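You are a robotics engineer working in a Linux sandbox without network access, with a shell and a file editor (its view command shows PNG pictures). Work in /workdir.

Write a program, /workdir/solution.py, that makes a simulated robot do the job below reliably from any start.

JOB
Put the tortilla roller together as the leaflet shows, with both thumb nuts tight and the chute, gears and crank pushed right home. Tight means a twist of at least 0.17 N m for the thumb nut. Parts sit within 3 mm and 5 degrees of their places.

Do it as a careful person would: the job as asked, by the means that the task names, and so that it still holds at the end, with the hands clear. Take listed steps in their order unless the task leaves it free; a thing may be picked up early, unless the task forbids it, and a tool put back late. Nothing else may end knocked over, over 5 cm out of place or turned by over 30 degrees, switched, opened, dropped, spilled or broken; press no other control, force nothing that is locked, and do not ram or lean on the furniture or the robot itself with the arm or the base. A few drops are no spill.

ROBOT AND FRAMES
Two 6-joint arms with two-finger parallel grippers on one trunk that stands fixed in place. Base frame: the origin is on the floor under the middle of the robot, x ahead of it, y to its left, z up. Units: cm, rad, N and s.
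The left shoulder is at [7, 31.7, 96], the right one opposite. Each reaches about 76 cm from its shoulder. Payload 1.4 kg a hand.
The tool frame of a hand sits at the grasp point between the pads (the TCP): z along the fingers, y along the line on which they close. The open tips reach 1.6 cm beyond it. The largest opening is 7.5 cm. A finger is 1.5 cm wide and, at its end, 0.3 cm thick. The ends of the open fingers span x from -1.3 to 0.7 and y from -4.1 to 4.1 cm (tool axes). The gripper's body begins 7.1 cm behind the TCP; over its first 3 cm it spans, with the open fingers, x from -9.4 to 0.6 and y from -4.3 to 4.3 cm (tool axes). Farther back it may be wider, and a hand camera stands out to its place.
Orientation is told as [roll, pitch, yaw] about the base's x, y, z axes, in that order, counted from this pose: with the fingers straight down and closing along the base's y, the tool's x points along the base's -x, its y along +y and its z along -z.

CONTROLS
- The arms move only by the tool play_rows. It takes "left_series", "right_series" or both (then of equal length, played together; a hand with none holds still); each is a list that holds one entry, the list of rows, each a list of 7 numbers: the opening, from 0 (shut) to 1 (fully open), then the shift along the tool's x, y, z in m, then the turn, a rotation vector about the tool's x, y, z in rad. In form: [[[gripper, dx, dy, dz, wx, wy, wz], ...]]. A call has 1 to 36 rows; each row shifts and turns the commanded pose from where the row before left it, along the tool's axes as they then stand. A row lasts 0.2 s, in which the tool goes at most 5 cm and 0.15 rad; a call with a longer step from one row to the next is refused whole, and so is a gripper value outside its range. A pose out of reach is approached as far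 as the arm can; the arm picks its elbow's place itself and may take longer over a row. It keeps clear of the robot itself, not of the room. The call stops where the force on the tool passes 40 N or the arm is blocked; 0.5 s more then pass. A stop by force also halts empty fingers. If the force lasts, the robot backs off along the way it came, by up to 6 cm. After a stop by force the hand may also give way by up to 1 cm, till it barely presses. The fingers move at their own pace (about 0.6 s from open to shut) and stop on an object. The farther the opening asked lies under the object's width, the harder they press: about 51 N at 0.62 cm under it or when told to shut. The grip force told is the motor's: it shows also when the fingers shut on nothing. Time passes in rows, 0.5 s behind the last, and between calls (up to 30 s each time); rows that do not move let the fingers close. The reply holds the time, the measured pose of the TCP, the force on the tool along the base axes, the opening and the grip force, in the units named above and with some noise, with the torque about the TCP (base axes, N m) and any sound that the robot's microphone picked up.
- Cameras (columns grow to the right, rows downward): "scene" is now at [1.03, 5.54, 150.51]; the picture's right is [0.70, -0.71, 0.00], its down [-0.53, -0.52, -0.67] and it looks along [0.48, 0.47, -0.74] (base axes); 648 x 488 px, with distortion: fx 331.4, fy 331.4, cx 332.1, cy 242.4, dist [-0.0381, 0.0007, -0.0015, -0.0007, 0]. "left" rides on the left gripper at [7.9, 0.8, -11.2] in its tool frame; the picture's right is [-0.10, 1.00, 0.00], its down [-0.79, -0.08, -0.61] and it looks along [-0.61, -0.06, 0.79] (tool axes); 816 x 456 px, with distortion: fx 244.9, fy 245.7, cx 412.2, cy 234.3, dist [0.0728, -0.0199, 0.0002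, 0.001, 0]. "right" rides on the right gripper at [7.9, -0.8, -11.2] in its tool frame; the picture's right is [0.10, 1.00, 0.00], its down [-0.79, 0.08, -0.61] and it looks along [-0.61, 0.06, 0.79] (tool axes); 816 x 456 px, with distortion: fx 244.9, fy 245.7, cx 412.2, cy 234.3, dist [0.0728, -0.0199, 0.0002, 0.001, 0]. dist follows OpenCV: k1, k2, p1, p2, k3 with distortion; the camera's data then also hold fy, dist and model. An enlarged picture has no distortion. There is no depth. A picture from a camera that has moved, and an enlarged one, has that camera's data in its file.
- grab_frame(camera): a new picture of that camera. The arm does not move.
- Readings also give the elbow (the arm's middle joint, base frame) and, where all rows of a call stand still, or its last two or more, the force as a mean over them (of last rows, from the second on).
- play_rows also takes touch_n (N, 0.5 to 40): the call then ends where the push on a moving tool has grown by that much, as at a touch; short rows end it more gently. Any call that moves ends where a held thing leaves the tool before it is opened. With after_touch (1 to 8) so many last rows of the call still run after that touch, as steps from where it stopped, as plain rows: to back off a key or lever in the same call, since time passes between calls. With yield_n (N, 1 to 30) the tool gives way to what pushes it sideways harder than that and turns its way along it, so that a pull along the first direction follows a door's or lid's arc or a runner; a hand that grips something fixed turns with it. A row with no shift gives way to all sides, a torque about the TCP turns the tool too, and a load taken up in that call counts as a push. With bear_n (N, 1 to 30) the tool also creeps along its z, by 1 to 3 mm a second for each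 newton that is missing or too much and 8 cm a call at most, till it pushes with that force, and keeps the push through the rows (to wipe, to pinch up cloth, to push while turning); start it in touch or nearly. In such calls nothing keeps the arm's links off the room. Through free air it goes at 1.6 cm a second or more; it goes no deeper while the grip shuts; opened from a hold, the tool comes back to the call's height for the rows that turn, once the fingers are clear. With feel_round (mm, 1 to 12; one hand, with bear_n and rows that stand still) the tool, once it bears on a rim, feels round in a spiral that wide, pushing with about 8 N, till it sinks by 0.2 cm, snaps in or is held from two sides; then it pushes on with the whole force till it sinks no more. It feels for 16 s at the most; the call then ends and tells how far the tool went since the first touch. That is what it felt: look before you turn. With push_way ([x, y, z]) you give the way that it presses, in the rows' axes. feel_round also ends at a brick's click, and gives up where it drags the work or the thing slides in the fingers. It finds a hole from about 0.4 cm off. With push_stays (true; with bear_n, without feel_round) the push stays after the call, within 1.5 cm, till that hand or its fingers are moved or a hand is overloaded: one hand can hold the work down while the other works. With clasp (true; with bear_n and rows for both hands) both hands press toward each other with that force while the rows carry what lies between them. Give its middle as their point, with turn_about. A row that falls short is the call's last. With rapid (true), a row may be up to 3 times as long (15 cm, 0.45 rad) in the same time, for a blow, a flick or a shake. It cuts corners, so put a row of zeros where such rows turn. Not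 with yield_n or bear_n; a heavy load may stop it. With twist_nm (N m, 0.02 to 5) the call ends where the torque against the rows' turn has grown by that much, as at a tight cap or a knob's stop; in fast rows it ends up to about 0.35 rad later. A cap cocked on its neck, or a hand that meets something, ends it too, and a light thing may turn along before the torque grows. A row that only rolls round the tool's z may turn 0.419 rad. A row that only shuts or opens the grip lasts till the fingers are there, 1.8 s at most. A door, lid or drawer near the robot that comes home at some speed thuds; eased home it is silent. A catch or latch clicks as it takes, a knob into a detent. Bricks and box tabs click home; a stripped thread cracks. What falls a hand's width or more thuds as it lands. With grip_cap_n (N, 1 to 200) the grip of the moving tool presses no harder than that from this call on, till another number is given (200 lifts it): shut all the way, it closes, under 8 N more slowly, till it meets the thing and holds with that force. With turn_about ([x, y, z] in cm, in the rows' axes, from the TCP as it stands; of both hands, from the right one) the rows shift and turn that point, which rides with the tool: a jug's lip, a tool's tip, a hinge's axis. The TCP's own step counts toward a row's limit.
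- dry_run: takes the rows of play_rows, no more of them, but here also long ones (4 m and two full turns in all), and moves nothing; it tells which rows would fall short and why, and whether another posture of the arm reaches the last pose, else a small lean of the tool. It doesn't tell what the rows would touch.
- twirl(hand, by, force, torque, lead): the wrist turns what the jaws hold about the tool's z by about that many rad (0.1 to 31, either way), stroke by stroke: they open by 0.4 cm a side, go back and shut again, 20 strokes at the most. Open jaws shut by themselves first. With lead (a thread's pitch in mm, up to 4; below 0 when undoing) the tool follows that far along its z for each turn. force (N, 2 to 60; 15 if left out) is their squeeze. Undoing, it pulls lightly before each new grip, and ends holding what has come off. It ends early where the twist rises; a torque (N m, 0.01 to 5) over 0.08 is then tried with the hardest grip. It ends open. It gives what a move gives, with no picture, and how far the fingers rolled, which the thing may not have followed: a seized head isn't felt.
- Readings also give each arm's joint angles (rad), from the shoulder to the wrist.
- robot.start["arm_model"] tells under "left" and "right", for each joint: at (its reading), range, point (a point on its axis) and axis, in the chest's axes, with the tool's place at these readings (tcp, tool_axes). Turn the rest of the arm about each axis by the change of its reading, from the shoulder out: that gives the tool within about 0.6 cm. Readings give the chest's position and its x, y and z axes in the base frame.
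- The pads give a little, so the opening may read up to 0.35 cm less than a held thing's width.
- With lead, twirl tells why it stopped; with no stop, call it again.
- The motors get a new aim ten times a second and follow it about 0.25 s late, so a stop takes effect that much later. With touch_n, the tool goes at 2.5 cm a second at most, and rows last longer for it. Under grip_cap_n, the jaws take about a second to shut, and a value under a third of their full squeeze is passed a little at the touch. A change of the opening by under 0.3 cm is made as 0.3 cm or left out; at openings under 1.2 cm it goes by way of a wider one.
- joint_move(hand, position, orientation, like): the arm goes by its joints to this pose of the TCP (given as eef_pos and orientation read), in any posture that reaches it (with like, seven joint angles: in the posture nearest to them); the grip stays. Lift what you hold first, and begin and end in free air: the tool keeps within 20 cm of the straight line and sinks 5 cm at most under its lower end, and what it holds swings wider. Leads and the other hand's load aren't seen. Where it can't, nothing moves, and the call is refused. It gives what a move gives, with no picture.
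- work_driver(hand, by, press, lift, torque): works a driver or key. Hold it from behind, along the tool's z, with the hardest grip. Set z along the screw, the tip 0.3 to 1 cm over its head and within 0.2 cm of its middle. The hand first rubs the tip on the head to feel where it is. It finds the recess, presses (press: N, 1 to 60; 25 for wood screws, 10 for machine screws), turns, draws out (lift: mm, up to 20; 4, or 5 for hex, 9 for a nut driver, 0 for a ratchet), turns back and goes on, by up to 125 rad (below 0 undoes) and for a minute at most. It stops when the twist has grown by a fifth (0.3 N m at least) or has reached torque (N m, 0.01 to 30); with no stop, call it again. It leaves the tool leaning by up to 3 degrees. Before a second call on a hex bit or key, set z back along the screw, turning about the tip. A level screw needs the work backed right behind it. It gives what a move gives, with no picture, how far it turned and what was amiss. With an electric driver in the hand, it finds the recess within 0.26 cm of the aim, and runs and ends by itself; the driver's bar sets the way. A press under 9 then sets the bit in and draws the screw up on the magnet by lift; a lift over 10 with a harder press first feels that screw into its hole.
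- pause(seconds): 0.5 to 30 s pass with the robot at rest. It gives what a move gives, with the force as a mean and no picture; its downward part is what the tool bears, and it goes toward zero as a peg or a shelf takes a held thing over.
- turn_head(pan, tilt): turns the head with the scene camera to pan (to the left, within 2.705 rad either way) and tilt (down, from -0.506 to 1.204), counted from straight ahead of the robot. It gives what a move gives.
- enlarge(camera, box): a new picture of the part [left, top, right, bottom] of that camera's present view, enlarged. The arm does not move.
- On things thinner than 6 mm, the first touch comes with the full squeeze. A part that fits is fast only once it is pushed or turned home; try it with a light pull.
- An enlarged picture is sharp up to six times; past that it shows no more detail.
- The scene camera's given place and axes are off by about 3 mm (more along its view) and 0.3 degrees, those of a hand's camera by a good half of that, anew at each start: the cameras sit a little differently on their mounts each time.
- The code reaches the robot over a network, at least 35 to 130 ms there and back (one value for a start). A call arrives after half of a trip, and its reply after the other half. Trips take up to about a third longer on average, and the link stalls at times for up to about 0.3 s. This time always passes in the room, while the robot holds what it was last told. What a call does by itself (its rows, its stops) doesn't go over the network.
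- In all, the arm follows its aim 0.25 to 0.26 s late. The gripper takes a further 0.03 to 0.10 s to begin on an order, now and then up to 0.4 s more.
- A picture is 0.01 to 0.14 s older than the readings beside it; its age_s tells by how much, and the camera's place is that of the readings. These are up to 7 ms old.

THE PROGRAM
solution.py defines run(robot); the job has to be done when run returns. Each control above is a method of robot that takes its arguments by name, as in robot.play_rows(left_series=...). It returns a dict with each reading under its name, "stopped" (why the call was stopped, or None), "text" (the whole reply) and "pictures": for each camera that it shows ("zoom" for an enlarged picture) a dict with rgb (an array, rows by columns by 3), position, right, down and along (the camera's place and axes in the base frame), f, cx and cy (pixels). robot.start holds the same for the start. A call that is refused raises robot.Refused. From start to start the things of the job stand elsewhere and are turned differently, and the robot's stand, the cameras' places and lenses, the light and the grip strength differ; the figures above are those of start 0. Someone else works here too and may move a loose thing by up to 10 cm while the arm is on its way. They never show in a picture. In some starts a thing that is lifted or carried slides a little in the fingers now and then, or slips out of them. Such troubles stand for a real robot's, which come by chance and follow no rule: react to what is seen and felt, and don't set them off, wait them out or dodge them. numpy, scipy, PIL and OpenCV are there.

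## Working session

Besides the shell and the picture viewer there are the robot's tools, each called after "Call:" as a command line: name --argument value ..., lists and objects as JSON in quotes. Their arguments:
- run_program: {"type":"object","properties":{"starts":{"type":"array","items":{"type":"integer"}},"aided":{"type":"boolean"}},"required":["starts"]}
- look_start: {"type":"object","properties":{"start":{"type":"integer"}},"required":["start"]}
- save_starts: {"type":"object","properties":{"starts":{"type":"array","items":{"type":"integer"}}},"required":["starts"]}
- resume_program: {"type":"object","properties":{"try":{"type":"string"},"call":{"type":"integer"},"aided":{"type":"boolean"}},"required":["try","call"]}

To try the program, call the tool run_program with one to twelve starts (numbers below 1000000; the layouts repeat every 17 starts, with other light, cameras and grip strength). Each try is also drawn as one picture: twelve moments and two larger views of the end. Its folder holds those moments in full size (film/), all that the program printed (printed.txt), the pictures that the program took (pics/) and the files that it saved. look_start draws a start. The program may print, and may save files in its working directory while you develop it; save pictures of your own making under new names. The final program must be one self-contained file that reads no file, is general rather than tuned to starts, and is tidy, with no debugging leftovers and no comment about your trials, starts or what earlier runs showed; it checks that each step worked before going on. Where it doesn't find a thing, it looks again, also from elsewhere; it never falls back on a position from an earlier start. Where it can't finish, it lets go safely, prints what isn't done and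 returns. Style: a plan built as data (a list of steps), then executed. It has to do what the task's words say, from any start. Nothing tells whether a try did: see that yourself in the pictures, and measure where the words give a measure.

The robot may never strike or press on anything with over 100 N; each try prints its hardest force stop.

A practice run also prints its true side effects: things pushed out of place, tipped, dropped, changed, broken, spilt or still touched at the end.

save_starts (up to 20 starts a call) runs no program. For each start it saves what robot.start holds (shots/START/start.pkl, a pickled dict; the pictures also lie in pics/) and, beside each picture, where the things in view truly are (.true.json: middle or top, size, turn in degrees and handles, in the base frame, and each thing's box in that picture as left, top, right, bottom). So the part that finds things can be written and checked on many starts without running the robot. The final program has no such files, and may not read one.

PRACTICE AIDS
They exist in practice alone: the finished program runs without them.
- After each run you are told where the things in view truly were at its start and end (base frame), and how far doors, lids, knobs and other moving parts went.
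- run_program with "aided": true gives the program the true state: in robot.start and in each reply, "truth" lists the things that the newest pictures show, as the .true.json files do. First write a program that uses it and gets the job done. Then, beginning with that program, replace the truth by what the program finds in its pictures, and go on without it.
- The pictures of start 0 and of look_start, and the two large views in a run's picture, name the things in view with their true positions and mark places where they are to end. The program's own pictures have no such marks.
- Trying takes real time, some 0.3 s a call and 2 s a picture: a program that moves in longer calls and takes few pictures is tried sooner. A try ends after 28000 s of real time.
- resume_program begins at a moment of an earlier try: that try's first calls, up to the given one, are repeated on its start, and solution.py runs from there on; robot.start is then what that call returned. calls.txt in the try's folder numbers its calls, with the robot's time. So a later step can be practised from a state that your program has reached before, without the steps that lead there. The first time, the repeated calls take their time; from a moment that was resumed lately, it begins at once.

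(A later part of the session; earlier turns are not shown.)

Call:
resume_program --try "020_start1" --call 435 --aided true

```text
start 1: the program ran to its end; ended at 639 s after 24 calls; force stops 0; side effects: tr former is still touched; picture: runs/021_start1/film.png
truly, at the start (base frame, cm): tortilla chute middle [59.4, -10.7, 76.9], turned -92.0 degrees; plain roller middle [64.6, 35.9, 76.8], turned -87.0 degrees; forming roller middle [57.4, 35.1, 76.8], turned -87.0 degrees; bearing bar middle [69.0, 6.9, 75.0], turned -161.0 degrees; bearing bar middle [36.7, 12.9, 75.0], turned -118.0 degrees; roller gear middle [47.0, 42.5, 76.8], turned -55.0 degrees; roller gear middle [36.5, 26.2, 76.0], turned -37.0 degrees; roller crank middle [38.6, -25.3, 75.1], turned -92.0 degrees; dough hopper middle [54.3, -29.0, 77.9], turned -119.0 degrees; thumb nut middle [37.8, 6.0, 74.8], turned -88.0 degrees; thumb nut middle [41.1, -8.3, 74.8], turned 109.0 degrees; drying board middle [57.2, 35.3, 74.7], turned -87.0 degrees
truly, at the end (base frame, cm): tortilla chute middle [53.4, 8.1, 78.1], turned -90.0 degrees; plain roller middle [56.6, 8.3, 83.5], turned -90.0 degrees; forming roller middle [52.4, 7.7, 83.5], turned -90.0 degrees; bearing bar middle [69.0, 6.9, 75.0], turned -161.0 degrees; bearing bar middle [54.5, 15.7, 85.2], turned -90.0 degrees; roller gear middle [44.4, 46.4, 74.8], turned -96.0 degrees; roller gear middle [56.6, 17.4, 83.4], turned 90.0 degrees; roller crank middle [38.6, -25.3, 75.1], turned -92.0 degrees; dough hopper middle [54.3, -29.0, 77.9], turned -119.0 degrees; thumb nut middle [54.5, 15.8, 87.0], turned -137.0 degrees; thumb nut middle [41.1, -8.3, 74.8], turned 109.0 degrees; drying board middle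 [57.3, 35.3, 74.7], turned -87.0 degrees; tortilla roller leaflet middle [85.2, 12.1, 87.3], turned -93.0 degrees
 0.1s
   fit#4 gear m=0.67 n=25 d=[-0.   -0.56 -0.02] [-0.   0.7 -0. ] 0.1s
gear [-9.533  2.133  9.459]
   call12 left {'bear_n': 6} p=[56.29, 18.36, 82.83] f=[-2.2, 5.6, 1.6] tq=[-0.05, -0.06, 0.01] o=1.48 g=0.1  
6 [-10.159   2.537   9.298]
   fit#5 frame m=0.81 n=288 d=[-0.06 -0.17  0.  ] [ 0.1 -0.1  0.1] 0.0s
   fit#6 gear m=0.63 n=11 d=[ 0.   -0.01  0.01] [-0.   0.9  0. ] 0.0s
gear [-9.52   2.134  9.466]
   call15 left {'bear_n': 10} p=[56.45, 18.15, 82.74] f=[-5.9, 10.0, 3.6] tq=[-0.04, 0.11, -0.35] o=1.48 g=0.0  
10 [-10.11    2.784   9.192]
   fit#7 frame m=0.45 n=509 d=[-0.05 -0.23 -0.  ] [ 0.1  0.  -0.1] 0.1s
   fit#8 gear m=0.00 n=0 d=[0. 0. 0.] [0. 0. 0.] 0.0s
gear [-9.52   2.134  9.466]
   call18 left {'bear_n': 16} p=[56.63, 18.12, 82.63] f=[-8.0, 16.6, 7.0] tq=[-0.07, 0.21, -0.66] o=1.45 g=0.0  
16 [-10.12    3.01    9.056]
   fit#9 frame m=0.43 n=535 d=[-0.07 -0.41 -0.02] [ 0.  -0.  -0.2] 0.1s
   fit#10 gear m=0.00 n=0 d=[0. 0. 0.] [0. 0. 0.] 0.0s
gear [-9.52   2.134  9.466]
   call21 left {'bear_n': 24} p=[56.7, 18.09, 82.6] f=[-13.1, 26.2, 8.8] tq=[-0.26, 0.24, -1.27] o=1.45 g=0.0  
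24 [-10.167   3.14    8.991]
   fit#11 frame m=0.34 n=682 d=[-0.17 -0.7   0.01] [-0.2  0.1 -0.6] 0.1s
   fit#12 gear m=0.00 n=0 d=[0. 0. 0.] [0. 0. 0.] 0.0s
gear [-9.52   2.134  9.466]
Traceback (most recent call last):
  File "/workdir/dev/run.py", line 47, in run
    try: f(robot)
         ~^^^^^^^
  File "/workdir/dev/x12.py", line 23, in run
    a.bear(inward,n,8); print(n,(inverse(F)@a.pose@shift(.6,0,1.45))[:3,3]); see()
    ~~~~~~^^^^^^^^^^^^
  File "/workdir/dev/_all.py", line 911, in bear
    return self.link.call('play_rows', **{self.name + '_series': [[[self.asked / WIDEST] + [0.0] * 6] * rows]}, bear_n=force,
           ~~~~~~~~~~~~~~^^^^^^^^^^^^^^^^^^^^^^^^^^^^^^^^^^^^^^^^^^^^^^^^^^^^^^^^^^^^^^^^^^^^^^^^^^^^^^^^^^^^^^^^^^^^^^^^^^^^
  File "/workdir/dev/run.py", line 20, in call_logged
    r=_call(self,control,**a); CALLS[0]+=1
  File "/workdir/dev/_all.py", line 722, in call
    reply = getattr(self.robot, control)(**arguments)
Refused: 32 is not a number from 1 to 30
```

```bash
cd /workdir; cut -c1-220 runs/021_start1/printed.txt | head -22
```

```text
   call1 left {} p=[55.32, 17.93, 87.83] f=[3.8, -1.0, -0.4] tq=[0.05, 0.05, 0.02] o=4.47 g=0.1  
   call2 left {} p=[55.31, 17.89, 87.82] f=[-0.4, 0.4, -1.1] tq=[0.0, -0.01, -0.01] o=1.48 g=0.1  
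push 0.5002732491237668 (np.float64(65.0), 10, np.float64(1.503009435978482))
   call3 left {} p=[55.91, 21.57, 82.93] f=[1.5, -0.2, -2.0] tq=[-0.01, 0.0, 0.03] o=1.48 g=0.0  
   fit#1 frame m=0.83 n=337 d=[ 0.15  0.09 -0.16] [0.7 0.2 0.5] 0.1s
   fit#2 gear m=0.80 n=263 d=[ 0.04  0.12 -0.07] [ 0.1 -0.2  0.3] 0.1s
gear [-10.097   2.135   9.478]
   call6 left {} p=[56.01, 19.72, 83.2] f=[1.7, -0.2, -1.7] tq=[0.01, -0.01, -0.03] o=1.48 g=0.0  
   call7 left {} p=[55.9, 19.71, 83.01] f=[0.0, 0.1, 0.6] tq=[-0.02, 0.03, -0.06] o=1.48 g=0.0  
   call8 left {} p=[55.97, 19.95, 83.07] f=[1.1, 0.1, -3.2] tq=[0.03, -0.1, 0.03] o=1.48 g=0.0  
   call9 left {'bear_n': 3} p=[56.03, 18.66, 82.96] f=[-0.6, 0.6, 1.1] tq=[-0.02, 0.03, 0.0] o=1.48 g=0.1  
3 [-10.338   2.213   9.436]
   fit#3 frame m=0.81 n=294 d=[ 0.05 -0.09 -0.01] [0.  0.1 0.4] 0.1s
   fit#4 gear m=0.67 n=25 d=[-0.   -0.56 -0.02] [-0.   0.7 -0. ] 0.1s
gear [-9.533  2.133  9.459]
   call12 left {'bear_n': 6} p=[56.29, 18.36, 82.83] f=[-2.2, 5.6, 1.6] tq=[-0.05, -0.06, 0.01] o=1.48 g=0.1  
6 [-10.159   2.537   9.298]
   fit#5 frame m=0.81 n=288 d=[-0.06 -0.17  0.  ] [ 0.1 -0.1  0.1] 0.0s
   fit#6 gear m=0.63 n=11 d=[ 0.   -0.01  0.01] [-0.   0.9  0. ] 0.0s
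gear [-9.52   2.134  9.466]
   call15 left {'bear_n': 10} p=[56.45, 18.15, 82.74] f=[-5.9, 10.0, 3.6] tq=[-0.04, 0.11, -0.35] o=1.48 g=0.0  
10 [-10.11    2.784   9.192]
```

```bash
cd /workdir; ls; wc -l src/*.py dev/*.py; cat src/a_geometry.py src/b_shape.py
```

```text
dev
fits.sh
mk.sh
montage.py
pics
runs
shots
solution.py
src
start0
tile.py
truths.py
    77 src/a_geometry.py
   172 src/b_shape.py
   190 src/c_models.py
   212 src/d_vision.py
   286 src/e_arm.py
   117 src/f_room.py
    94 src/g_plan.py
   166 src/i_hands.py
  1314 dev/_all.py
    32 dev/bundle.py
    88 dev/core0.py
    28 dev/e1.py
    52 dev/e2.py
    18 dev/e3.py
    17 dev/grid.py
    32 dev/lib.py
    13 dev/ls.py
    16 dev/m_fing.py
    22 dev/m_fing2.py
    25 dev/m_frame.py
    47 dev/m_parts.py
    24 dev/m_parts2.py
    18 dev/m_parts3.py
    90 dev/run.py
    10 dev/t1.py
    16 dev/t10.py
    13 dev/t11.py
    17 dev/t2.py
    18 dev/t3.py
    15 dev/t4.py
    18 dev/t5.py
    21 dev/t6.py
    17 dev/t7.py
    10 dev/t8.py
    25 dev/t9.py
    21 dev/x1.py
    33 dev/x10.py
    15 dev/x11.py
    25 dev/x12.py
    28 dev/x2.py
    14 dev/x3.py
    15 dev/x4.py
    16 dev/x5.py
    17 dev/x6.py
    41 dev/x7.py
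    23 dev/x8.py
    33 dev/x9.py
  3611 total
import cv2
import numpy as np
from scipy.sparse.csgraph import dijkstra
from scipy.spatial.transform import Rotation

# ---------------------------------------------------------------- geometry (cm, rad)

DEG = np.pi / 180
X, Y, Z = np.eye(3)


def rigid(R=None, p=(0, 0, 0)):
    M = np.eye(4)
    if R is not None:
        M[:3, :3] = R
    M[:3, 3] = p
    return M


def shift(x=0.0, y=0.0, z=0.0):
    return rigid(None, (x, y, z))


def rotation(vector):
    return cv2.Rodrigues(np.array(vector, float))[0]


def turn(axis, angle, about=(0, 0, 0)):
    R = rotation(np.multiply(axis, angle))
    return rigid(R, about - R @ about)


def turn_of(M):
    return Rotation.from_matrix(M[:3, :3]).as_rotvec()


def inverse(M):
    return rigid(M[:3, :3].T, -M[:3, :3].T @ M[:3, 3])


def moved(M, points):
    return np.asarray(points, float) @ M[:3, :3].T + M[:3, 3]


def norm(v):
    return float(np.linalg.norm(v))


def unit(v):
    return np.asarray(v, float) / max(norm(v), 1e-12)


def wrap(angle, period=2 * np.pi):
    return (angle + period / 2) % period - period / 2


def nudge(twist, pivot=(0, 0, 0)):
    """The motion that turns by twist[3:] about the pivot and shifts by twist[:3]."""
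    R = rotation(twist[3:])
    return rigid(R, pivot - R @ pivot + twist[:3])


def gap(A, B):
    """The twist about A's origin that takes pose A to pose B."""
    return np.concatenate([B[:3, 3] - A[:3, 3], turn_of(B @ inverse(A))])


def between(A, B, share):
    return nudge(gap(A, B) * share, A[:3, 3]) @ A


def heading(M):
    return np.arctan2(M[1, 0], M[0, 0])


def corners(low, high):
    return np.array([[x, y, z] for x in (low[0], high[0]) for y in (low[1], high[1]) for z in (low[2], high[2])])


# ---------------------------------------------------------------- shapes

ALONG_X = rigid(np.array([Y, Z, X]).T)


def circle(radius, count=32, centre=(0, 0), start=0.0, sweep=None):
    angles = start + (np.arange(count) * 2 * np.pi / count if sweep is None else np.linspace(0, sweep, count))
    return np.stack([np.cos(angles), np.sin(angles)], 1) * np.reshape(radius, (-1, 1)) + centre


def rectangle(x0, x1, y0, y1):
    return np.array([[x0, y0], [x1, y0], [x1, y1], [x0, y1]], float)


def level(outline, z):
    return np.column_stack([outline, np.full(len(outline), z)])


def loft(rings, bores=(), at=np.eye(4), creases=True, paint=None):
    """A solid through counter-clockwise rings, listed from below; each bore is a list of rings too."""
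    points, faces, lids = [], [], ([], [])
    for k, stack in enumerate([rings, *bores]):
        loops = []
        for ring in stack:
            loops.append(list(range(len(points), len(points) + len(ring))))
            points += list(ring[::-1] if k else ring)
        for low, high in zip(loops, loops[1:]):
            faces += [[[low[i - 1], low[i], high[i], high[i - 1]]] for i in range(len(low))]
        lids[0].append(loops[0][::-1])
        lids[1].append(loops[-1])
    return moved(at, points), faces + list(lids), creases, paint


def prism(outline, low, high, holes=(), **more):
    return loft([level(outline, low), level(outline, high)], [[level(h, low), level(h, high)] for h in holes], **more)


def lathe(profile, count=32, centre=(0, 0), **more):
    return loft([level(circle(r, count, centre), z) for r, z in profile], **more)


def block(low, high, **more):
    return prism(rectangle(low[0], high[0], low[1], high[1]), low[2], high[2], **more)


class Shape:
    """The faces and edges of a rigid thing, as a camera would see them."""

    def __init__(self, *solids, paint='any'):
        self.paints = tuple(dict.fromkeys(solid[3] or paint for solid in solids))
        sides, creased, painted, count, face = [], [], [], 0, 0
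        for points, faces, creases, own_paint in solids:
            for loops in faces:
                sides += [(count + loop[i - 1], count + loop[i], face) for loop in loops for i in range(len(loop))]
                creased.append(creases)
                painted.append(self.paints.index(own_paint or paint))
                face += 1
            count += len(points)
        self.points = np.vstack([solid[0] for solid in solids])
        self.low, self.high = self.points.min(0), self.points.max(0)
        self.sides = np.array(sides)
        self.first = np.searchsorted(self.sides[:, 2], np.arange(face))
        normals = np.add.reduceat(np.cross(self.points[self.sides[:, 0]], self.points[self.sides[:, 1]]), self.first)
        self.normals = normals / np.maximum(np.linalg.norm(normals, axis=1, keepdims=True), 1e-12)
        owner = {(a, b): f for a, b, f in sides}
        self.edges = np.array([(a, b, f, owner[b, a]) for a, b, f in sides if a < b])
        bend = (self.normals[self.edges[:, 2]] * self.normals[self.edges[:, 3]]).sum(1)
        self.sharp = (bend < np.cos(26 * DEG)) & np.array(creased)[self.edges[:, 2]]
        self.painted = np.array(painted)[self.edges[:, 2]]

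    def seen_from(self, M):
        """Corners, face normals and face offsets in the camera's axes; an offset under 0 faces the camera."""
        points, normals = moved(M, self.points), self.normals @ M[:3, :3].T
        return points, normals, (normals * points[self.sides[self.first, 0]]).sum(1)

    def hides(self, M, spots):
        """Which of these spots (camera axes) lie behind the shape."""
        points, normals, offsets = self.seen_from(M)
        hidden = np.zeros(len(spots), bool)
        front = (offsets < -1e-6) & (np.minimum.reduceat(points[self.sides[:, 0], 2], self.first) > 0.3)
        if not front.any():
            return hidden
        flat = (points[:, :2] / np.maximum(points[:, 2:], 0.3)).astype(np.float32)
        rays = spots / spots[:, 2:]
        sides = self.sides[front[self.sides[:, 2]]]
        a, b = flat[sides[:, 0]], flat[sides[:, 1]]
        near = np.flatnonzero(((rays[:, :2] > a.min(0)) & (rays[:, :2] < a.max(0))).all(1))
        u, v = rays[near, :1].astype(np.float32), rays[near, 1:2].astype(np.float32)
        rise = b[:, 1] - a[:, 1]
        slope = (b[:, 0] - a[:, 0]) / np.where(rise == 0, 1, rise)
        crossed = ((a[:, 1] > v) != (b[:, 1] > v)) & (u < a[:, 0] + (v - a[:, 1]) * slope)
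        inside = np.logical_xor.reduceat(crossed, np.searchsorted(sides[:, 2], np.flatnonzero(front)), axis=1)
        depth = offsets[front] / np.minimum(rays[near] @ normals[front].T, -1e-9)
        hidden[near] = (inside & (depth < spots[near, 2:] - 0.04)).any(1)
        return hidden

    def edge_spots(self, M, view, most):
        """Evenly spread spots on the edges in view: the edge and the share along it, for each."""
        points, _, offsets = self.seen_from(M)
        one, other = offsets[self.edges[:, 2]] < 0, offsets[self.edges[:, 3]] < 0
        ahead = (points[self.edges[:, :2], 2] > 1).all(1)
        chosen = np.flatnonzero(((one != other) | (one & self.sharp)) & ahead)
        if not len(chosen):
            return chosen, np.zeros(0)
        a, b = points[self.edges[chosen, 0]], points[self.edges[chosen, 1]]
        lengths = np.minimum(np.linalg.norm(view.pixels(b) - view.pixels(a), axis=1), 2500) + 1e-9
        ends = np.cumsum(lengths)
        marks = np.arange(1, ends[-1], 2.5)
        which = np.searchsorted(ends, marks)
        share = 1 - (ends[which] - marks) / lengths[which]
        keep = np.flatnonzero(view.shows(view.pixels(a[which] + (b - a)[which] * share[:, None]), 4))
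        if len(keep) > most:
            keep = keep[np.linspace(0, len(keep) - 1, most).astype(int)]
        return chosen[which[keep]], share[keep]

    def on_edges(self, edges, share):
        a, b = self.points[self.edges[edges, 0]], self.points[self.edges[edges, 1]]
        return a + (b - a) * share[:, None], b - a


# ---------------------------------------------------------------- solids to keep clear of

def box(low, high, at=np.eye(4)):
    low, high = np.array(low, float), np.array(high, float)
    return at @ shift(*(low + high) / 2), (high - low) / 2, False


def rod(radius, low, high, centre=(0, 0), at=np.eye(4)):
    return at @ shift(*centre, (low + high) / 2), np.array([radius, radius, (high - low) / 2]), True


def placed(solids, pose):
    return [(pose @ M, half, is_round) for M, half, is_round in solids]


def skin(solids, step=1.2):
    """Points all over the surface of the solids."""
    points = []
    for M, half, is_round in solids:
        marks = [np.linspace(-h, h, int(2 * h / step) + 2) for h in half]
        if is_round:
            ring = circle(half[0], 4 * int(half[0] / step + 2))
            own = np.vstack([level(ring, z) for z in marks[2]])
        else:
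            own = np.stack(np.meshgrid(*marks), -1).reshape(-1, 3)
            own = own[(np.abs(own) > half - 1e-6).any(1)]
        points.append(moved(M, own))
    return np.vstack(points)


class Obstacles:
    def __init__(self, solids):
        poses = np.array([solid[0] for solid in solids])
        self.axes, self.centres = poses[:, :3, :3], poses[:, :3, 3]
        self.halves = np.array([solid[1] for solid in solids])
        self.round = np.array([solid[2] for solid in solids])
        self.spans = np.einsum('mij,mj->mi', np.abs(self.axes), self.halves)

    def distance(self, points, far):
        """How far each point lies from the nearest solid (below 0: inside), up to `far`."""
        flat = np.ascontiguousarray(points.reshape(-1, 3).T)
        least = np.full(flat.shape[1], far)
        low, high = flat.min(1) - far, flat.max(1) + far
        for k in np.flatnonzero(((self.centres + self.spans > low) & (self.centres - self.spans < high)).all(1)):
            own = np.abs(self.axes[k].T @ flat - (self.centres[k] @ self.axes[k])[:, None])
            if self.round[k]:
                own[0], own[1] = np.hypot(own[0], own[1]), 0
            own -= self.halves[k][:, None]
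            least = np.minimum(least, np.sqrt((np.maximum(own, 0) ** 2).sum(0)) + np.minimum(own.max(0), 0))
        return least.reshape(points.shape[:-1])
```

```bash
cd /workdir; cat src/c_models.py
```

```text
# ---------------------------------------------------------------- the machine and its parts
# The machine's axes: origin on the table between the studs, x to the crank's side, y to the back, z up.

TABLE = 74.0
BASE_TOP, AXLE_HEIGHT, WALL_TOP, STUD_TOP = 1.27, 9.56, 11.3, 13.5
STUD_X, AXLE_Y, ROD_Y = 7.7, 2.1, 5.42
LEFT_END, RIGHT_END = 10.6, 11.0
FINGER_END = 1.55


def mirrored(half):
    half = np.array(half, float)
    return np.vstack([half, half[::-1] * [-1, 1]])


def spins(axis, count):
    return [turn(axis, 2 * np.pi * k / count) for k in range(count)]


def frame_shape():
    wall = mirrored([(7.19, BASE_TOP), (6.41, 10.86), (6.0, WALL_TOP), (AXLE_Y + 0.79, WALL_TOP), (AXLE_Y + 0.635, 10.9),
                     *circle(0.635, 9, (AXLE_Y, 9.59), 0, -np.pi), (AXLE_Y - 0.635, 10.9), (AXLE_Y - 0.79, WALL_TOP)])
    window = np.vstack([circle(1.63, 9, (k * 2.12, 4.66), -k * np.pi / 2, np.pi) for k in (1, -1)])
    bends = [(8.21, 9.2), (-8.21, 9.2), (-8.21, -9.2), (8.21, -9.2)]
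    rings = [level(np.vstack([circle(radius, 4, centre, k * np.pi / 2, np.pi / 2) for k, centre in enumerate(bends)]), z)
             for radius, z in ((0.19, 0.08), (0.27, 0.27), (0.27, 1.0), (0.19, 1.19), (0.02, BASE_TOP))]
    solids = [loft(rings, creases=False), block((-6.9, 6.15, BASE_TOP), (6.9, 6.75, 2.5))]
    for k in (-1, 1):
        solids += [prism(wall, k * STUD_X - 0.8, k * STUD_X + 0.8, [window], at=ALONG_X),
                   lathe([(0.4, -6.9), (0.4, 6.9)], 16, (k * ROD_Y, 10.1), at=ALONG_X, paint='any'),
                   lathe([(0.27, WALL_TOP), (0.27, 13.35), (0.17, STUD_TOP)], 16, (k * STUD_X, 0), creases=False, paint='any')]
        solids += [lathe([(0.54, BASE_TOP), (0.38, 1.47)], 16, (k * 6.0, y), creases=False) for y in (-8.45, 8.45)]
    return Shape(*solids, paint='green')


def frame_solids():
    solids = [box((-8.5, -9.5, 0), (8.5, 9.5, BASE_TOP)), box((-6.9, 6.15, 0), (6.9, 6.75, 2.5))]
    for k in (-1, 1):
        x = k * STUD_X
        solids += [box((x - 0.8, -7.19, 0), (x + 0.8, 7.19, 5)), box((x - 0.8, -6.9, 5), (x + 0.8, 6.9, 8.9)),
                   box((x - 0.8, -6.55, 8.9), (x + 0.8, 6.55, WALL_TOP)),
                   rod(0.4, -6.9, 6.9, (k * ROD_Y, 10.1), ALONG_X), rod(0.3, WALL_TOP, STUD_TOP, (x, 0))]
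    return solids


def grips(point, closing, approach, width, depths, tilts=range(-70, 71, 10), cost=0.0):
    """Ways to pinch a point: (the tool's pose, the width held, how poor a hold it is)."""
    found = []
    for depth in depths:
        for tilt in tilts:
            z = rotation(np.multiply(closing, tilt * DEG)) @ approach
            for y in (np.array(closing, float), np.negative(closing)):
                pose = rigid(np.array([np.cross(y, z), y, z]).T, point) @ shift(0.35 * depth - 0.06, 0, depth - FINGER_END)
                found.append((pose, width, cost + 0.5 * (max(depths) - depth)))
    return found


def all_round(ways, turns):
    return [(M @ pose, width, cost) for M in turns for pose, width, cost in ways]


class Kind:
    """A kind of part: its looks, its bulk, how it can be held and can lie, and which turns leave it the same."""

    def __init__(self, name, shape, solids, ways, rests, alike=(np.eye(4),), axle=None):
        self.name, self.shape, self.solids, self.alike, self.axle = name, shape, solids, list(alike), axle
        self.skin = skin(solids)
        self.middle, self.size = (shape.low + shape.high) / 2, (shape.high - shape.low).max()
        self.grips, self.widths, self.costs = (np.array(column) for column in zip(*ways))
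        self.rests = [shift(z=-moved(M, self.skin)[:, 2].min()) @ M @ shift(*-self.middle * [1, 1, 0]) for M in rests]


FULL_TURN = range(0, 360, 10)
UPRIGHT = np.eye(4)


def chute():
    wall = np.array([(-7.25, 0), (7.25, 0), (7.25, 5.8), (5.25, 5.8), (-7.25, 1.8)])
    slide = np.array([(-7.25, 0), (7.25, 5.0), (7.25, 5.3), (-7.25, 0.3)])
    shape = Shape(prism(wall, 6.4, 6.7, at=ALONG_X), prism(wall, -6.7, -6.4, at=ALONG_X),
                  prism(slide, -6.4, 6.4, at=ALONG_X, paint='any'), paint='green')
    slope = shift(0, -7.25, 0) @ turn(X, np.arctan2(5, 14.5))
    solids, ways = [box((-6.4, 0.1, 0), (6.4, 15.3, 0.28), slope)], []
    for x in (-6.55, 6.55):
        solids += [box((x - 0.15, 0.55, 0), (x + 0.15, 13.7, 1.6), slope), box((x - 0.15, -7.25, 0), (x + 0.15, 0, 1.8)),
                   box((x - 0.15, -1, 0), (x + 0.15, 7.25, 3.8)), box((x - 0.15, 5.25, 3.8), (x + 0.15, 7.25, 5.8))]
        for y in (-4, -2.5, -1):
            ways += grips((x, y, 3.55 + 0.33 * y), X, -Z, 0.3, (0.55, 0.3), cost=-0.1 * y)
    return Kind('chute', shape, solids, ways, [UPRIGHT])


def square_end(end):
    """The chamfered square at the left end of a roller."""
    rings = [level(rectangle(-half, half, -half, half), x) for half, x in ((0.295, -end), (0.425, 0.14 - end), (0.425, -8.6))]
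    return [loft(rings, at=ALONG_X), lathe([(0.6, -8.6), (0.6, -6.7)], 24, at=ALONG_X)]


def roller(name, right_end, square_right):
    solids = [lathe([(1.87, -6.7), (2.0, -6.57), (2.0, 6.57), (1.87, 6.7)], 48, at=ALONG_X), *square_end(LEFT_END)]
    if square_right:
        solids += [(moved(turn(Z, np.pi), solid[0]), *solid[1:]) for solid in square_end(right_end)]
    else:
        solids.append(lathe([(0.6, 6.7), (0.6, right_end)], 24, at=ALONG_X))
    bulk = [rod(2.0, -6.7, 6.7, at=ALONG_X), rod(0.55, -LEFT_END, right_end, at=ALONG_X)]
    ways = all_round(grips((0, 0, 0), Y, -Z, 4.0, (1.0, 0.6), range(-50, 51, 10)), spins(X, 36))
    return Kind(name, Shape(*solids), bulk, ways, [UPRIGHT], spins(X, 36), X)


def bar():
    pegs = [((-0.8, y - 0.6, 0), (0.8, y + 0.6, 1)) for y in (-AXLE_Y, AXLE_Y)]
    shape = Shape(prism(rectangle(-0.9, 0.9, -4, 4), 1, 2, [circle(0.34, 20)]),
                  *[block(*peg, paint='brass') for peg in pegs], paint='green')
    solids = [box((-0.9, -4, 1), (0.9, 4, 2))] + [box(*peg) for peg in pegs]
    ways = [way for y in (-1.5, 1.5) for way in grips((0, y, 1.55), X, -Z, 1.8, (0.5, 0.3, 0.1), FULL_TURN)]
    ways += all_round(grips((0, 0, 1.5), Z, X, 1.0, (0.6,), cost=1), spins(Z, 2))
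    return Kind('bar', shape, solids, ways, [UPRIGHT, turn(Y, np.pi / 2), turn(Y, np.pi)], spins(Z, 2))


def nut():
    shape = Shape(prism(circle(1.13), 0.45, 1.6, [circle(0.315, 16)]), lathe([(0.82, 0), (0.82, 0.45)]), paint='brass')
    ways = all_round(grips((0, 0, 1.05), Y, -Z, 2.3, (0.6, 0.4), range(-175, 180, 5)), spins(Z, 24)[:12])
    return Kind('nut', shape, [rod(1.15, 0, 1.6)], ways, [UPRIGHT, turn(X, np.pi), turn(X, np.pi / 2)], spins(Z, 24), Z)


def gear():
    angles = (np.arange(28)[:, None] + 0.14 + np.array([-0.37, -0.14, 0.14, 0.37])).ravel() * 2 * np.pi / 28
    teeth = np.stack([np.cos(angles), np.sin(angles)], 1) * np.tile([1.95, 2.24, 2.24, 1.95], 28)[:, None]
    shape = Shape(prism(teeth, -0.8, 0.8, [rectangle(-0.475, 0.475, -0.475, 0.475)], at=ALONG_X), paint='brass')
    ways = grips((0, 0, 1.4), X, -Z, 1.6, (0.6,), (0,)) + grips((0, 0, 0), Y, -Z, 4.0, (0.6,), range(-90, 91, 10), 3)
    alike = [M @ flip for M in spins(X, 4) for flip in spins(Z, 2)]
    return Kind('gear', shape, [rod(2.0, -0.8, 0.8, at=ALONG_X)], all_round(ways, spins(X, 48)),
                [UPRIGHT, turn(Y, np.pi / 2)], alike, X)


def crank():
    end = (0, -6.6)
    shape = Shape(prism(circle(1.09), 0, 2.2, [rectangle(-0.455, 0.455, -0.455, 0.455)], at=ALONG_X),
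                  block((0.2, -0.69, -5.75), (1.2, 0.69, -0.85)), lathe([(1.07, 0.2), (1.07, 1.2)], 32, end, at=ALONG_X),
                  lathe([(0.9, 1.2), (1.09, 1.8), (1.09, 6.0), (0.78, 6.6)], 32, end, at=ALONG_X, paint='brass'), paint='green')
    solids = [rod(1.1, 0, 2.2, at=ALONG_X), box((0.2, -0.7, -6.6), (1.2, 0.7, 0)), rod(1.1, 0.2, 6.6, end, ALONG_X)]
    ways = grips((0.7, 0, -2.4), X, Y, 1.0, (0.8,), FULL_TURN) + grips((0.7, 0, -3.4), X, Y, 1.0, (0.8,), FULL_TURN, 0.2)
    return Kind('crank', shape, solids, ways, [turn(X, np.pi / 2), turn(X, -np.pi / 2)])


def hopper():
    plate = mirrored([(4.3, 2.5), (4.3, 0), (4.92, 0), (4.92, 1.2), (5.88, 1.2), (5.88, 0), (6.4, 0), (6.4, 3), (3.04, 3), (5.35, 7.8)])
    wall = np.array([(2.48, 2.5), (2.8, 2.5), (5.35, 7.8), (5.03, 7.8)])
    lean = shift(0, 2.64, 2.5) @ turn(X, -np.arctan2(2.55, 5.3))
    shape = Shape(*[solid for M in spins(Z, 2) for solid in (prism(plate, 6.1, 6.4, at=M @ ALONG_X), prism(wall, -6.1, 6.1, at=M @ ALONG_X))])
    half = [box((-6.4, -0.15, 0), (6.4, 0.15, 5.9), lean), box((6.1, -4, 2.5), (6.4, 4, 5.5)), box((6.1, -5, 5.5), (6.4, 5, 7.8)),
            box((6.1, -6.4, 0), (6.4, -4.3, 3)), box((6.1, 4.3, 0), (6.4, 6.4, 3))]
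    ways = all_round(grips((0, 0, 4.9), Y, -Z, 0.3, (1.0,), range(-60, 61, 10)), [lean]) + grips((6.25, 0, 6.8), X, -Z, 0.3, (1.0,), cost=0.3)
    return Kind('hopper', shape, [solid for M in spins(Z, 2) for solid in placed(half, M)], all_round(ways, spins(Z, 2)),
                [UPRIGHT], spins(Z, 2))


FRAME, FRAME_SOLIDS = frame_shape(), frame_solids()
CHUTE, BAR, NUT, GEAR, CRANK, HOPPER = chute(), bar(), nut(), gear(), crank(), hopper()
PLAIN, FORMING = roller('plain roller', 10.0, False), roller('forming roller', RIGHT_END, True)


# ---------------------------------------------------------------- the hand, in the tool's axes

FINGER = np.array([(-6.5, -7.6, 0.45, 2.5), (-5.0, -6.3, 0.39, 2.1), (-1.1, -3.05, 0.11, 0.67), (FINGER_END, -0.5, 0.0, 0.27)])
FINGER_EDGE = 0.6


def hand_shape(opening, with_body=True):
    """FINGER's rows give, from base to tip: z, the x of the sloping edge, the set-back of the pad and the thickness."""
    fingers = [loft([level(rectangle(x, FINGER_EDGE, *sorted(k * (opening / 2 + back + np.array([0, thick])))), z)
                     for z, x, back, thick in FINGER[0 if with_body else 1:]]) for k in (-1, 1)]
    return Shape(*fingers, *[block((-9.4, -6.5, -9.5), (0.7, 6.5, -6.5))] * with_body)


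def hand_balls():
    """Balls that fill the shut hand: x, y, z, radius, and the way each goes as the hand opens."""
    balls = []
    for z in (1.42, 0.95, 0.35, -0.35, -1.1, -2.0, -3.0, -4.2, -5.5, -6.7):
        x, back, thick = (np.interp(z, FINGER[:, 0], FINGER[:, k]) for k in (1, 2, 3))
        radius = thick / 2
        across = np.linspace(x + radius, FINGER_EDGE - radius, int((FINGER_EDGE - x) / (0.45 + 1.2 * radius)) + 1)
        balls += [(u, k * (back + radius), z, radius, k) for u in across for k in (-1, 1)]
    balls += [(x, y, -8.3, 1.6, 0) for x in (-8.2, -5.7, -3.1, -0.6) for y in (-3.2, -1.1, 1.1, 3.2)]
    balls += [(-4.44, 0, -12, 3.5, 0), (-4.44, 0, -15, 3.5, 0), (-8.2, 0, -10.5, 2.3, 0), (8.5, 0, -12.2, 2.8, 0)]
    return np.array(balls + [(x, 0, -12.6, 1.6, 0) for x in (0, 2, 4, 6)])


HAND = hand_balls()
```

```bash
cd /workdir; cat src/d_vision.py
```

```text
# ---------------------------------------------------------------- fitting shapes to pictures

def camera_pose(picture):
    u, _, v = np.linalg.svd(np.array([picture['right'], picture['down'], picture['along']], float).T)
    return rigid(u @ v, picture['position'])


def behind_balls(spots, centres, radii):
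    """Which spots the balls hide from the origin."""
    ranges = np.linalg.norm(spots, axis=1, keepdims=True)
    along = spots / ranges @ centres.T
    return (((centres ** 2).sum(1) - along ** 2 < radii ** 2) & (along < ranges) & (along > 0)).any(1)


class View:
    """A picture without distortion, its camera's pose, and the (shape, pose) pairs and balls that may block it."""

    def __init__(self, picture, pose=None, blocked_by=()):
        self.pose = camera_pose(picture) if pose is None else pose
        self.blocked_by, self.balls = list(blocked_by), None
        self.focal = np.array([picture['f'], picture.get('fy', picture['f'])], float)
        self.centre = np.array([picture['cx'], picture['cy']], float)
        rgb = np.ascontiguousarray(picture['rgb'])
        if 'dist' in picture:
            K = np.array([[self.focal[0], 0, self.centre[0]], [0, self.focal[1], self.centre[1]], [0, 0, 1]])
            maps = cv2.initUndistortRectifyMap(K, np.array(picture['dist'], float), None, K, rgb.shape[1::-1], cv2.CV_32FC1)
            rgb = cv2.remap(rgb, *maps, cv2.INTER_CUBIC, borderMode=cv2.BORDER_REPLICATE)
        self.rgb = rgb
        self.size = np.array(rgb.shape[1::-1])
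        self.smooth = cv2.GaussianBlur(rgb.astype(np.float32), (0, 0), 0.7)
        opponents = np.float32([[0.5, 0.5, 0.5], [1.3, -1.3, 0], [0.6, 0.6, -1.2]])
        self.tones = cv2.transform(np.sqrt(self.smooth + 8) * 22, opponents)
        self.slopes, self.paints = {}, {}

    def paint(self, name):
        """How far each pixel has this paint's colour, from 0 to 1."""
        if name not in self.paints:
            red, green, blue = cv2.split(cv2.GaussianBlur(self.smooth, (0, 0), 0.7) + 4)
            if name == 'green':
                share = ((green - red) / (green + red) - 0.05) / 0.07
            elif name == 'brass':
                share = ((red - blue) / (red + blue) - 0.25) / 0.12
            else:
                share = np.ones_like(red)
            self.paints[name] = np.clip(share, 0, 1)
        return self.paints[name]

    def pixels(self, spots):
        return spots[..., :2] / np.maximum(spots[..., 2:], 0.1) * self.focal + self.centre

    def project(self, points):
        return self.pixels(moved(inverse(self.pose), points))

    def on_plane(self, pixels, height):
        flat = (np.asarray(pixels, float) - self.centre) / self.focal
        rays = np.concatenate([flat, np.ones_like(flat[..., :1])], -1) @ self.pose[:3, :3].T
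        return self.pose[:3, 3] + rays * (height - self.pose[2, 3]) / rays[..., 2:]

    def shows(self, pixels, border=0):
        return ((pixels >= border) & (pixels <= self.size - 1 - border)).all(-1)

    def edge_maps(self, step, paint):
        """How clearly an edge of this paint runs through each pixel, for eight directions, at one pixel in `step`."""
        if (step, paint) not in self.slopes:
            small, painted = (cv2.resize(image, None, fx=1 / step, fy=1 / step, interpolation=cv2.INTER_AREA)
                              for image in (self.tones, self.paint(paint)))
            gx, gy = (cv2.Sobel(small, cv2.CV_32F, *way, scale=1 / 8) for way in ((1, 0), (0, 1)))
            xx, yy, xy = (gx * gx).sum(2), (gy * gy).sum(2), (gx * gy).sum(2)
            size = np.sqrt(xx + yy) + 1e-6
            strength = size ** 2 / (size ** 2 + 7 ** 2) * cv2.dilate(painted, np.ones((3, 3), np.uint8))
            maps = [strength * np.maximum(((xx - yy) * np.cos(a) + 2 * xy * np.sin(a)) / size ** 2, 0) ** 3
                    for a in np.arange(8) * np.pi / 4]
            maps = [cv2.GaussianBlur(m, (0, 0), 0.8) - cv2.GaussianBlur(m, (0, 0), 5) for m in np.float32(maps)]
            self.slopes[step, paint] = np.pad(np.array(maps), ((0, 0), (1, 1), (1, 1)))
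        return self.slopes[step, paint]


class Outline:
    """The visible edge spots of a shape in one view, and the picture's edges near them."""

    def __init__(self, shape, pose, view, most=700):
        self.view, self.paints, self.to_camera = view, shape.paints, inverse(view.pose)
        M = self.to_camera @ pose
        edges, share = shape.edge_spots(M, view, most)
        spots = moved(M, shape.on_edges(edges, share)[0])
        clear = ~shape.hides(M, spots)
        for other, place in view.blocked_by:
            clear[clear] = ~other.hides(self.to_camera @ place, spots[clear])
        if view.balls is not None:
            clear &= ~behind_balls(spots, moved(self.to_camera, view.balls[0]), view.balls[1])
        self.edges, self.share = edges[clear], share[clear]
        self.painted = shape.painted[self.edges]
        self.points, ways = shape.on_edges(self.edges, self.share)
        self.pixels = self.at(pose)
        along = view.pixels(moved(M, self.points + ways * 0.01)) - self.pixels
        self.along = along / np.maximum(np.linalg.norm(along, axis=1, keepdims=True), 1e-12)
        self.across = self.along[:, ::-1] * [1, -1]

    def at(self, pose):
        return self.view.pixels(moved(self.to_camera @ pose, self.points))

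    def agreement(self, pixels, step):
        """The mean edge strength under the spots, for a stack of places of them."""
        way = np.round(np.arctan2(self.across[:, 1], self.across[:, 0]) * 8 / np.pi).astype(int) % 8
        cell = np.floor((pixels + 0.5) / step).astype(int) + 1
        total = 0
        for k, paint in enumerate(self.paints):
            maps, own = self.view.edge_maps(step, paint), self.painted == k
            columns, rows = np.clip(cell[..., own, 0], 0, maps.shape[2] - 1), np.clip(cell[..., own, 1], 0, maps.shape[1] - 1)
            total = total + maps[way[own], rows, columns].sum(-1)
        return total / max(len(way), 1)

    def search(self, reach):
        """Finds the strongest few edges across each spot."""
        steps = np.arange(-reach - 2, reach + 3, dtype=np.float32)
        line = self.pixels[:, None] + self.across[:, None] * steps[:, None]
        profile = sum(cv2.remap(self.view.tones, np.float32(line + self.along[:, None] * k), None, cv2.INTER_LINEAR,
                                borderMode=cv2.BORDER_REPLICATE) for k in (-3, -1.5, 0, 1.5, 3)) / 5
        slope = np.linalg.norm(profile[:, 2:] - profile[:, :-2], axis=2) / 2
        before, here, after = slope[:, :-2], slope[:, 1:-1], slope[:, 2:]
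        painted = np.choose(self.painted[:, None], [cv2.remap(self.view.paint(name), np.float32(line), None, cv2.INTER_LINEAR)
                                                    for name in self.paints])
        peaks = np.where((here > before) & (here >= after) & (here > 2.5), here, 0) * np.maximum(painted[:, :-4], painted[:, 4:])
        places = steps[2:-2] + 0.5 * (before - after) / np.minimum(before - 2 * here + after, -1e-6)
        best = np.argsort(-peaks, axis=1)[:, :4]
        peaks = np.take_along_axis(peaks, best, 1)
        self.offsets = np.where(peaks > 0, np.take_along_axis(places, best, 1), 1e3)
        self.strengths = peaks ** 2 / (peaks ** 2 + 7 ** 2) * np.sqrt(peaks / np.maximum(peaks[:, :1], 1e-6))

    def slide(self, pose):
        return ((self.at(pose) - self.pixels) * self.across).sum(1)

    def pull(self, slide, blur):
        """How far each spot should slide to meet its edge, and how surely."""
        apart = self.offsets - slide[:, None]
        likely = self.strengths * np.exp(-0.5 * (apart / blur) ** 2)
        total = likely.sum(1) + 1e-9
        return (likely * apart).sum(1) / total, total / (total + 0.1)


def leeway(pose, shifts, turns, axes=None):
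    """The twists (columns, one sigma each) by which a pose may be wrong, along the given axes."""
    axes = np.eye(3) if axes is None else axes[:3, :3]
    return np.block([[axes * np.broadcast_to(shifts, 3), np.zeros((3, 3))],
                     [np.zeros((3, 3)), axes * np.broadcast_to(turns, 3)]])


class Fit:
    """The pose of a shape that best meets the edges in the views, starting from a guess."""

    def __init__(self, shape, guess, views, doubt, reach=None, pivot=None, most=700):
        self.shape, self.guess, self.views, self.doubt, self.most = shape, guess, views, doubt, most
        self.pivot = moved(guess, (shape.low + shape.high) / 2) if pivot is None else pivot
        self.state, self.firmness = np.zeros(doubt.shape[1]), np.eye(doubt.shape[1])
        self.match, self.count = 0.0, 0
        if reach is None:
            scale = max(view.focal[0] / norm(view.pose[:3, 3] - self.pivot) for view in views)
            reach = 3 * scale * max(np.linalg.norm(doubt[:3], 2), np.linalg.norm(doubt[3:], 2) * norm(shape.high - shape.low) / 4)
        for step, needed, span in ((8, 70, 200), (4, 24, 70), (2, 7, 16)):
            if reach > needed:
                self.sweep(min(reach, span), step)
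                reach = 2.5 * step
        for span, blurs in ((10, (5, 4, 3)), (6, (2.5, 2, 1.5)), (3, (1.2, 1, 0.8))):
            if span <= max(reach, 3) * 2:
                self.settle(span, blurs)
        self.pose = self.pose_at(self.state)
        self.spread = doubt @ np.linalg.inv(self.firmness) @ doubt.T

    def pose_at(self, state):
        return nudge(self.doubt @ state, self.pivot) @ self.guess

    def outlines(self, most):
        found = [Outline(self.shape, self.pose_at(self.state), view, most) for view in self.views]
        return [outline for outline in found if len(outline.points) >= 8]

    def nudged(self):
        return [self.pose_at(self.state + step) for step in np.eye(len(self.state)) * 1e-3]

    def sweep(self, reach, step):
        """Tries the three ways in which the doubt moves the outline most, on a grid."""
        outlines = self.outlines(250)
        if not outlines:
            return
        rates = [np.stack([o.at(pose) - o.pixels for pose in self.nudged()], -1) * 1e3 for o in outlines]
        stacked = np.concatenate(rates).reshape(-1, len(self.state))
        _, sizes, ways = np.linalg.svd(stacked, full_matrices=False)
        sizes = sizes[:3] / np.sqrt(len(stacked) / 2)
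        spans = [np.arange(-n, n + 1) * step / size for size in sizes for n in [int(min(reach, 3.5 * size) / step)]]
        grid = np.stack(np.meshgrid(*spans), -1).reshape(-1, len(spans))
        states = grid[(grid ** 2).sum(1) < 14] @ ways[:len(spans)]
        score = sum(o.agreement(o.pixels + np.einsum('nak,gk->gna', rate, states, optimize=True), step) * len(o.points)
                    for o, rate in zip(outlines, rates))
        self.state = self.state + states[np.argmax(score * np.exp(-0.02 * ((states + self.state) ** 2).sum(1)))]

    def settle(self, span, blurs):
        outlines = self.outlines(self.most)
        self.count = sum(len(o.points) for o in outlines)
        if not outlines:
            return
        for outline in outlines:
            outline.search(span)
        rates = np.concatenate([np.stack([o.slide(pose) for pose in self.nudged()], 1) * 1e3 for o in outlines])
        worth = np.concatenate([np.full(len(o.points), min(0.4, 120 / len(o.points))) for o in outlines])
        for blur in np.repeat(blurs, 3):
            pose = self.pose_at(self.state)
            pull, sure = (np.concatenate(x) for x in zip(*(o.pull(o.slide(pose), blur) for o in outlines)))
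            weighted = rates.T * sure * worth / max(blur / 2, 0.6) ** 2
            self.firmness = weighted @ rates + np.eye(len(self.state))
            self.state = self.state + 1.3 * np.linalg.solve(self.firmness, weighted @ pull - self.state)
        self.match = float(sure.mean())
```

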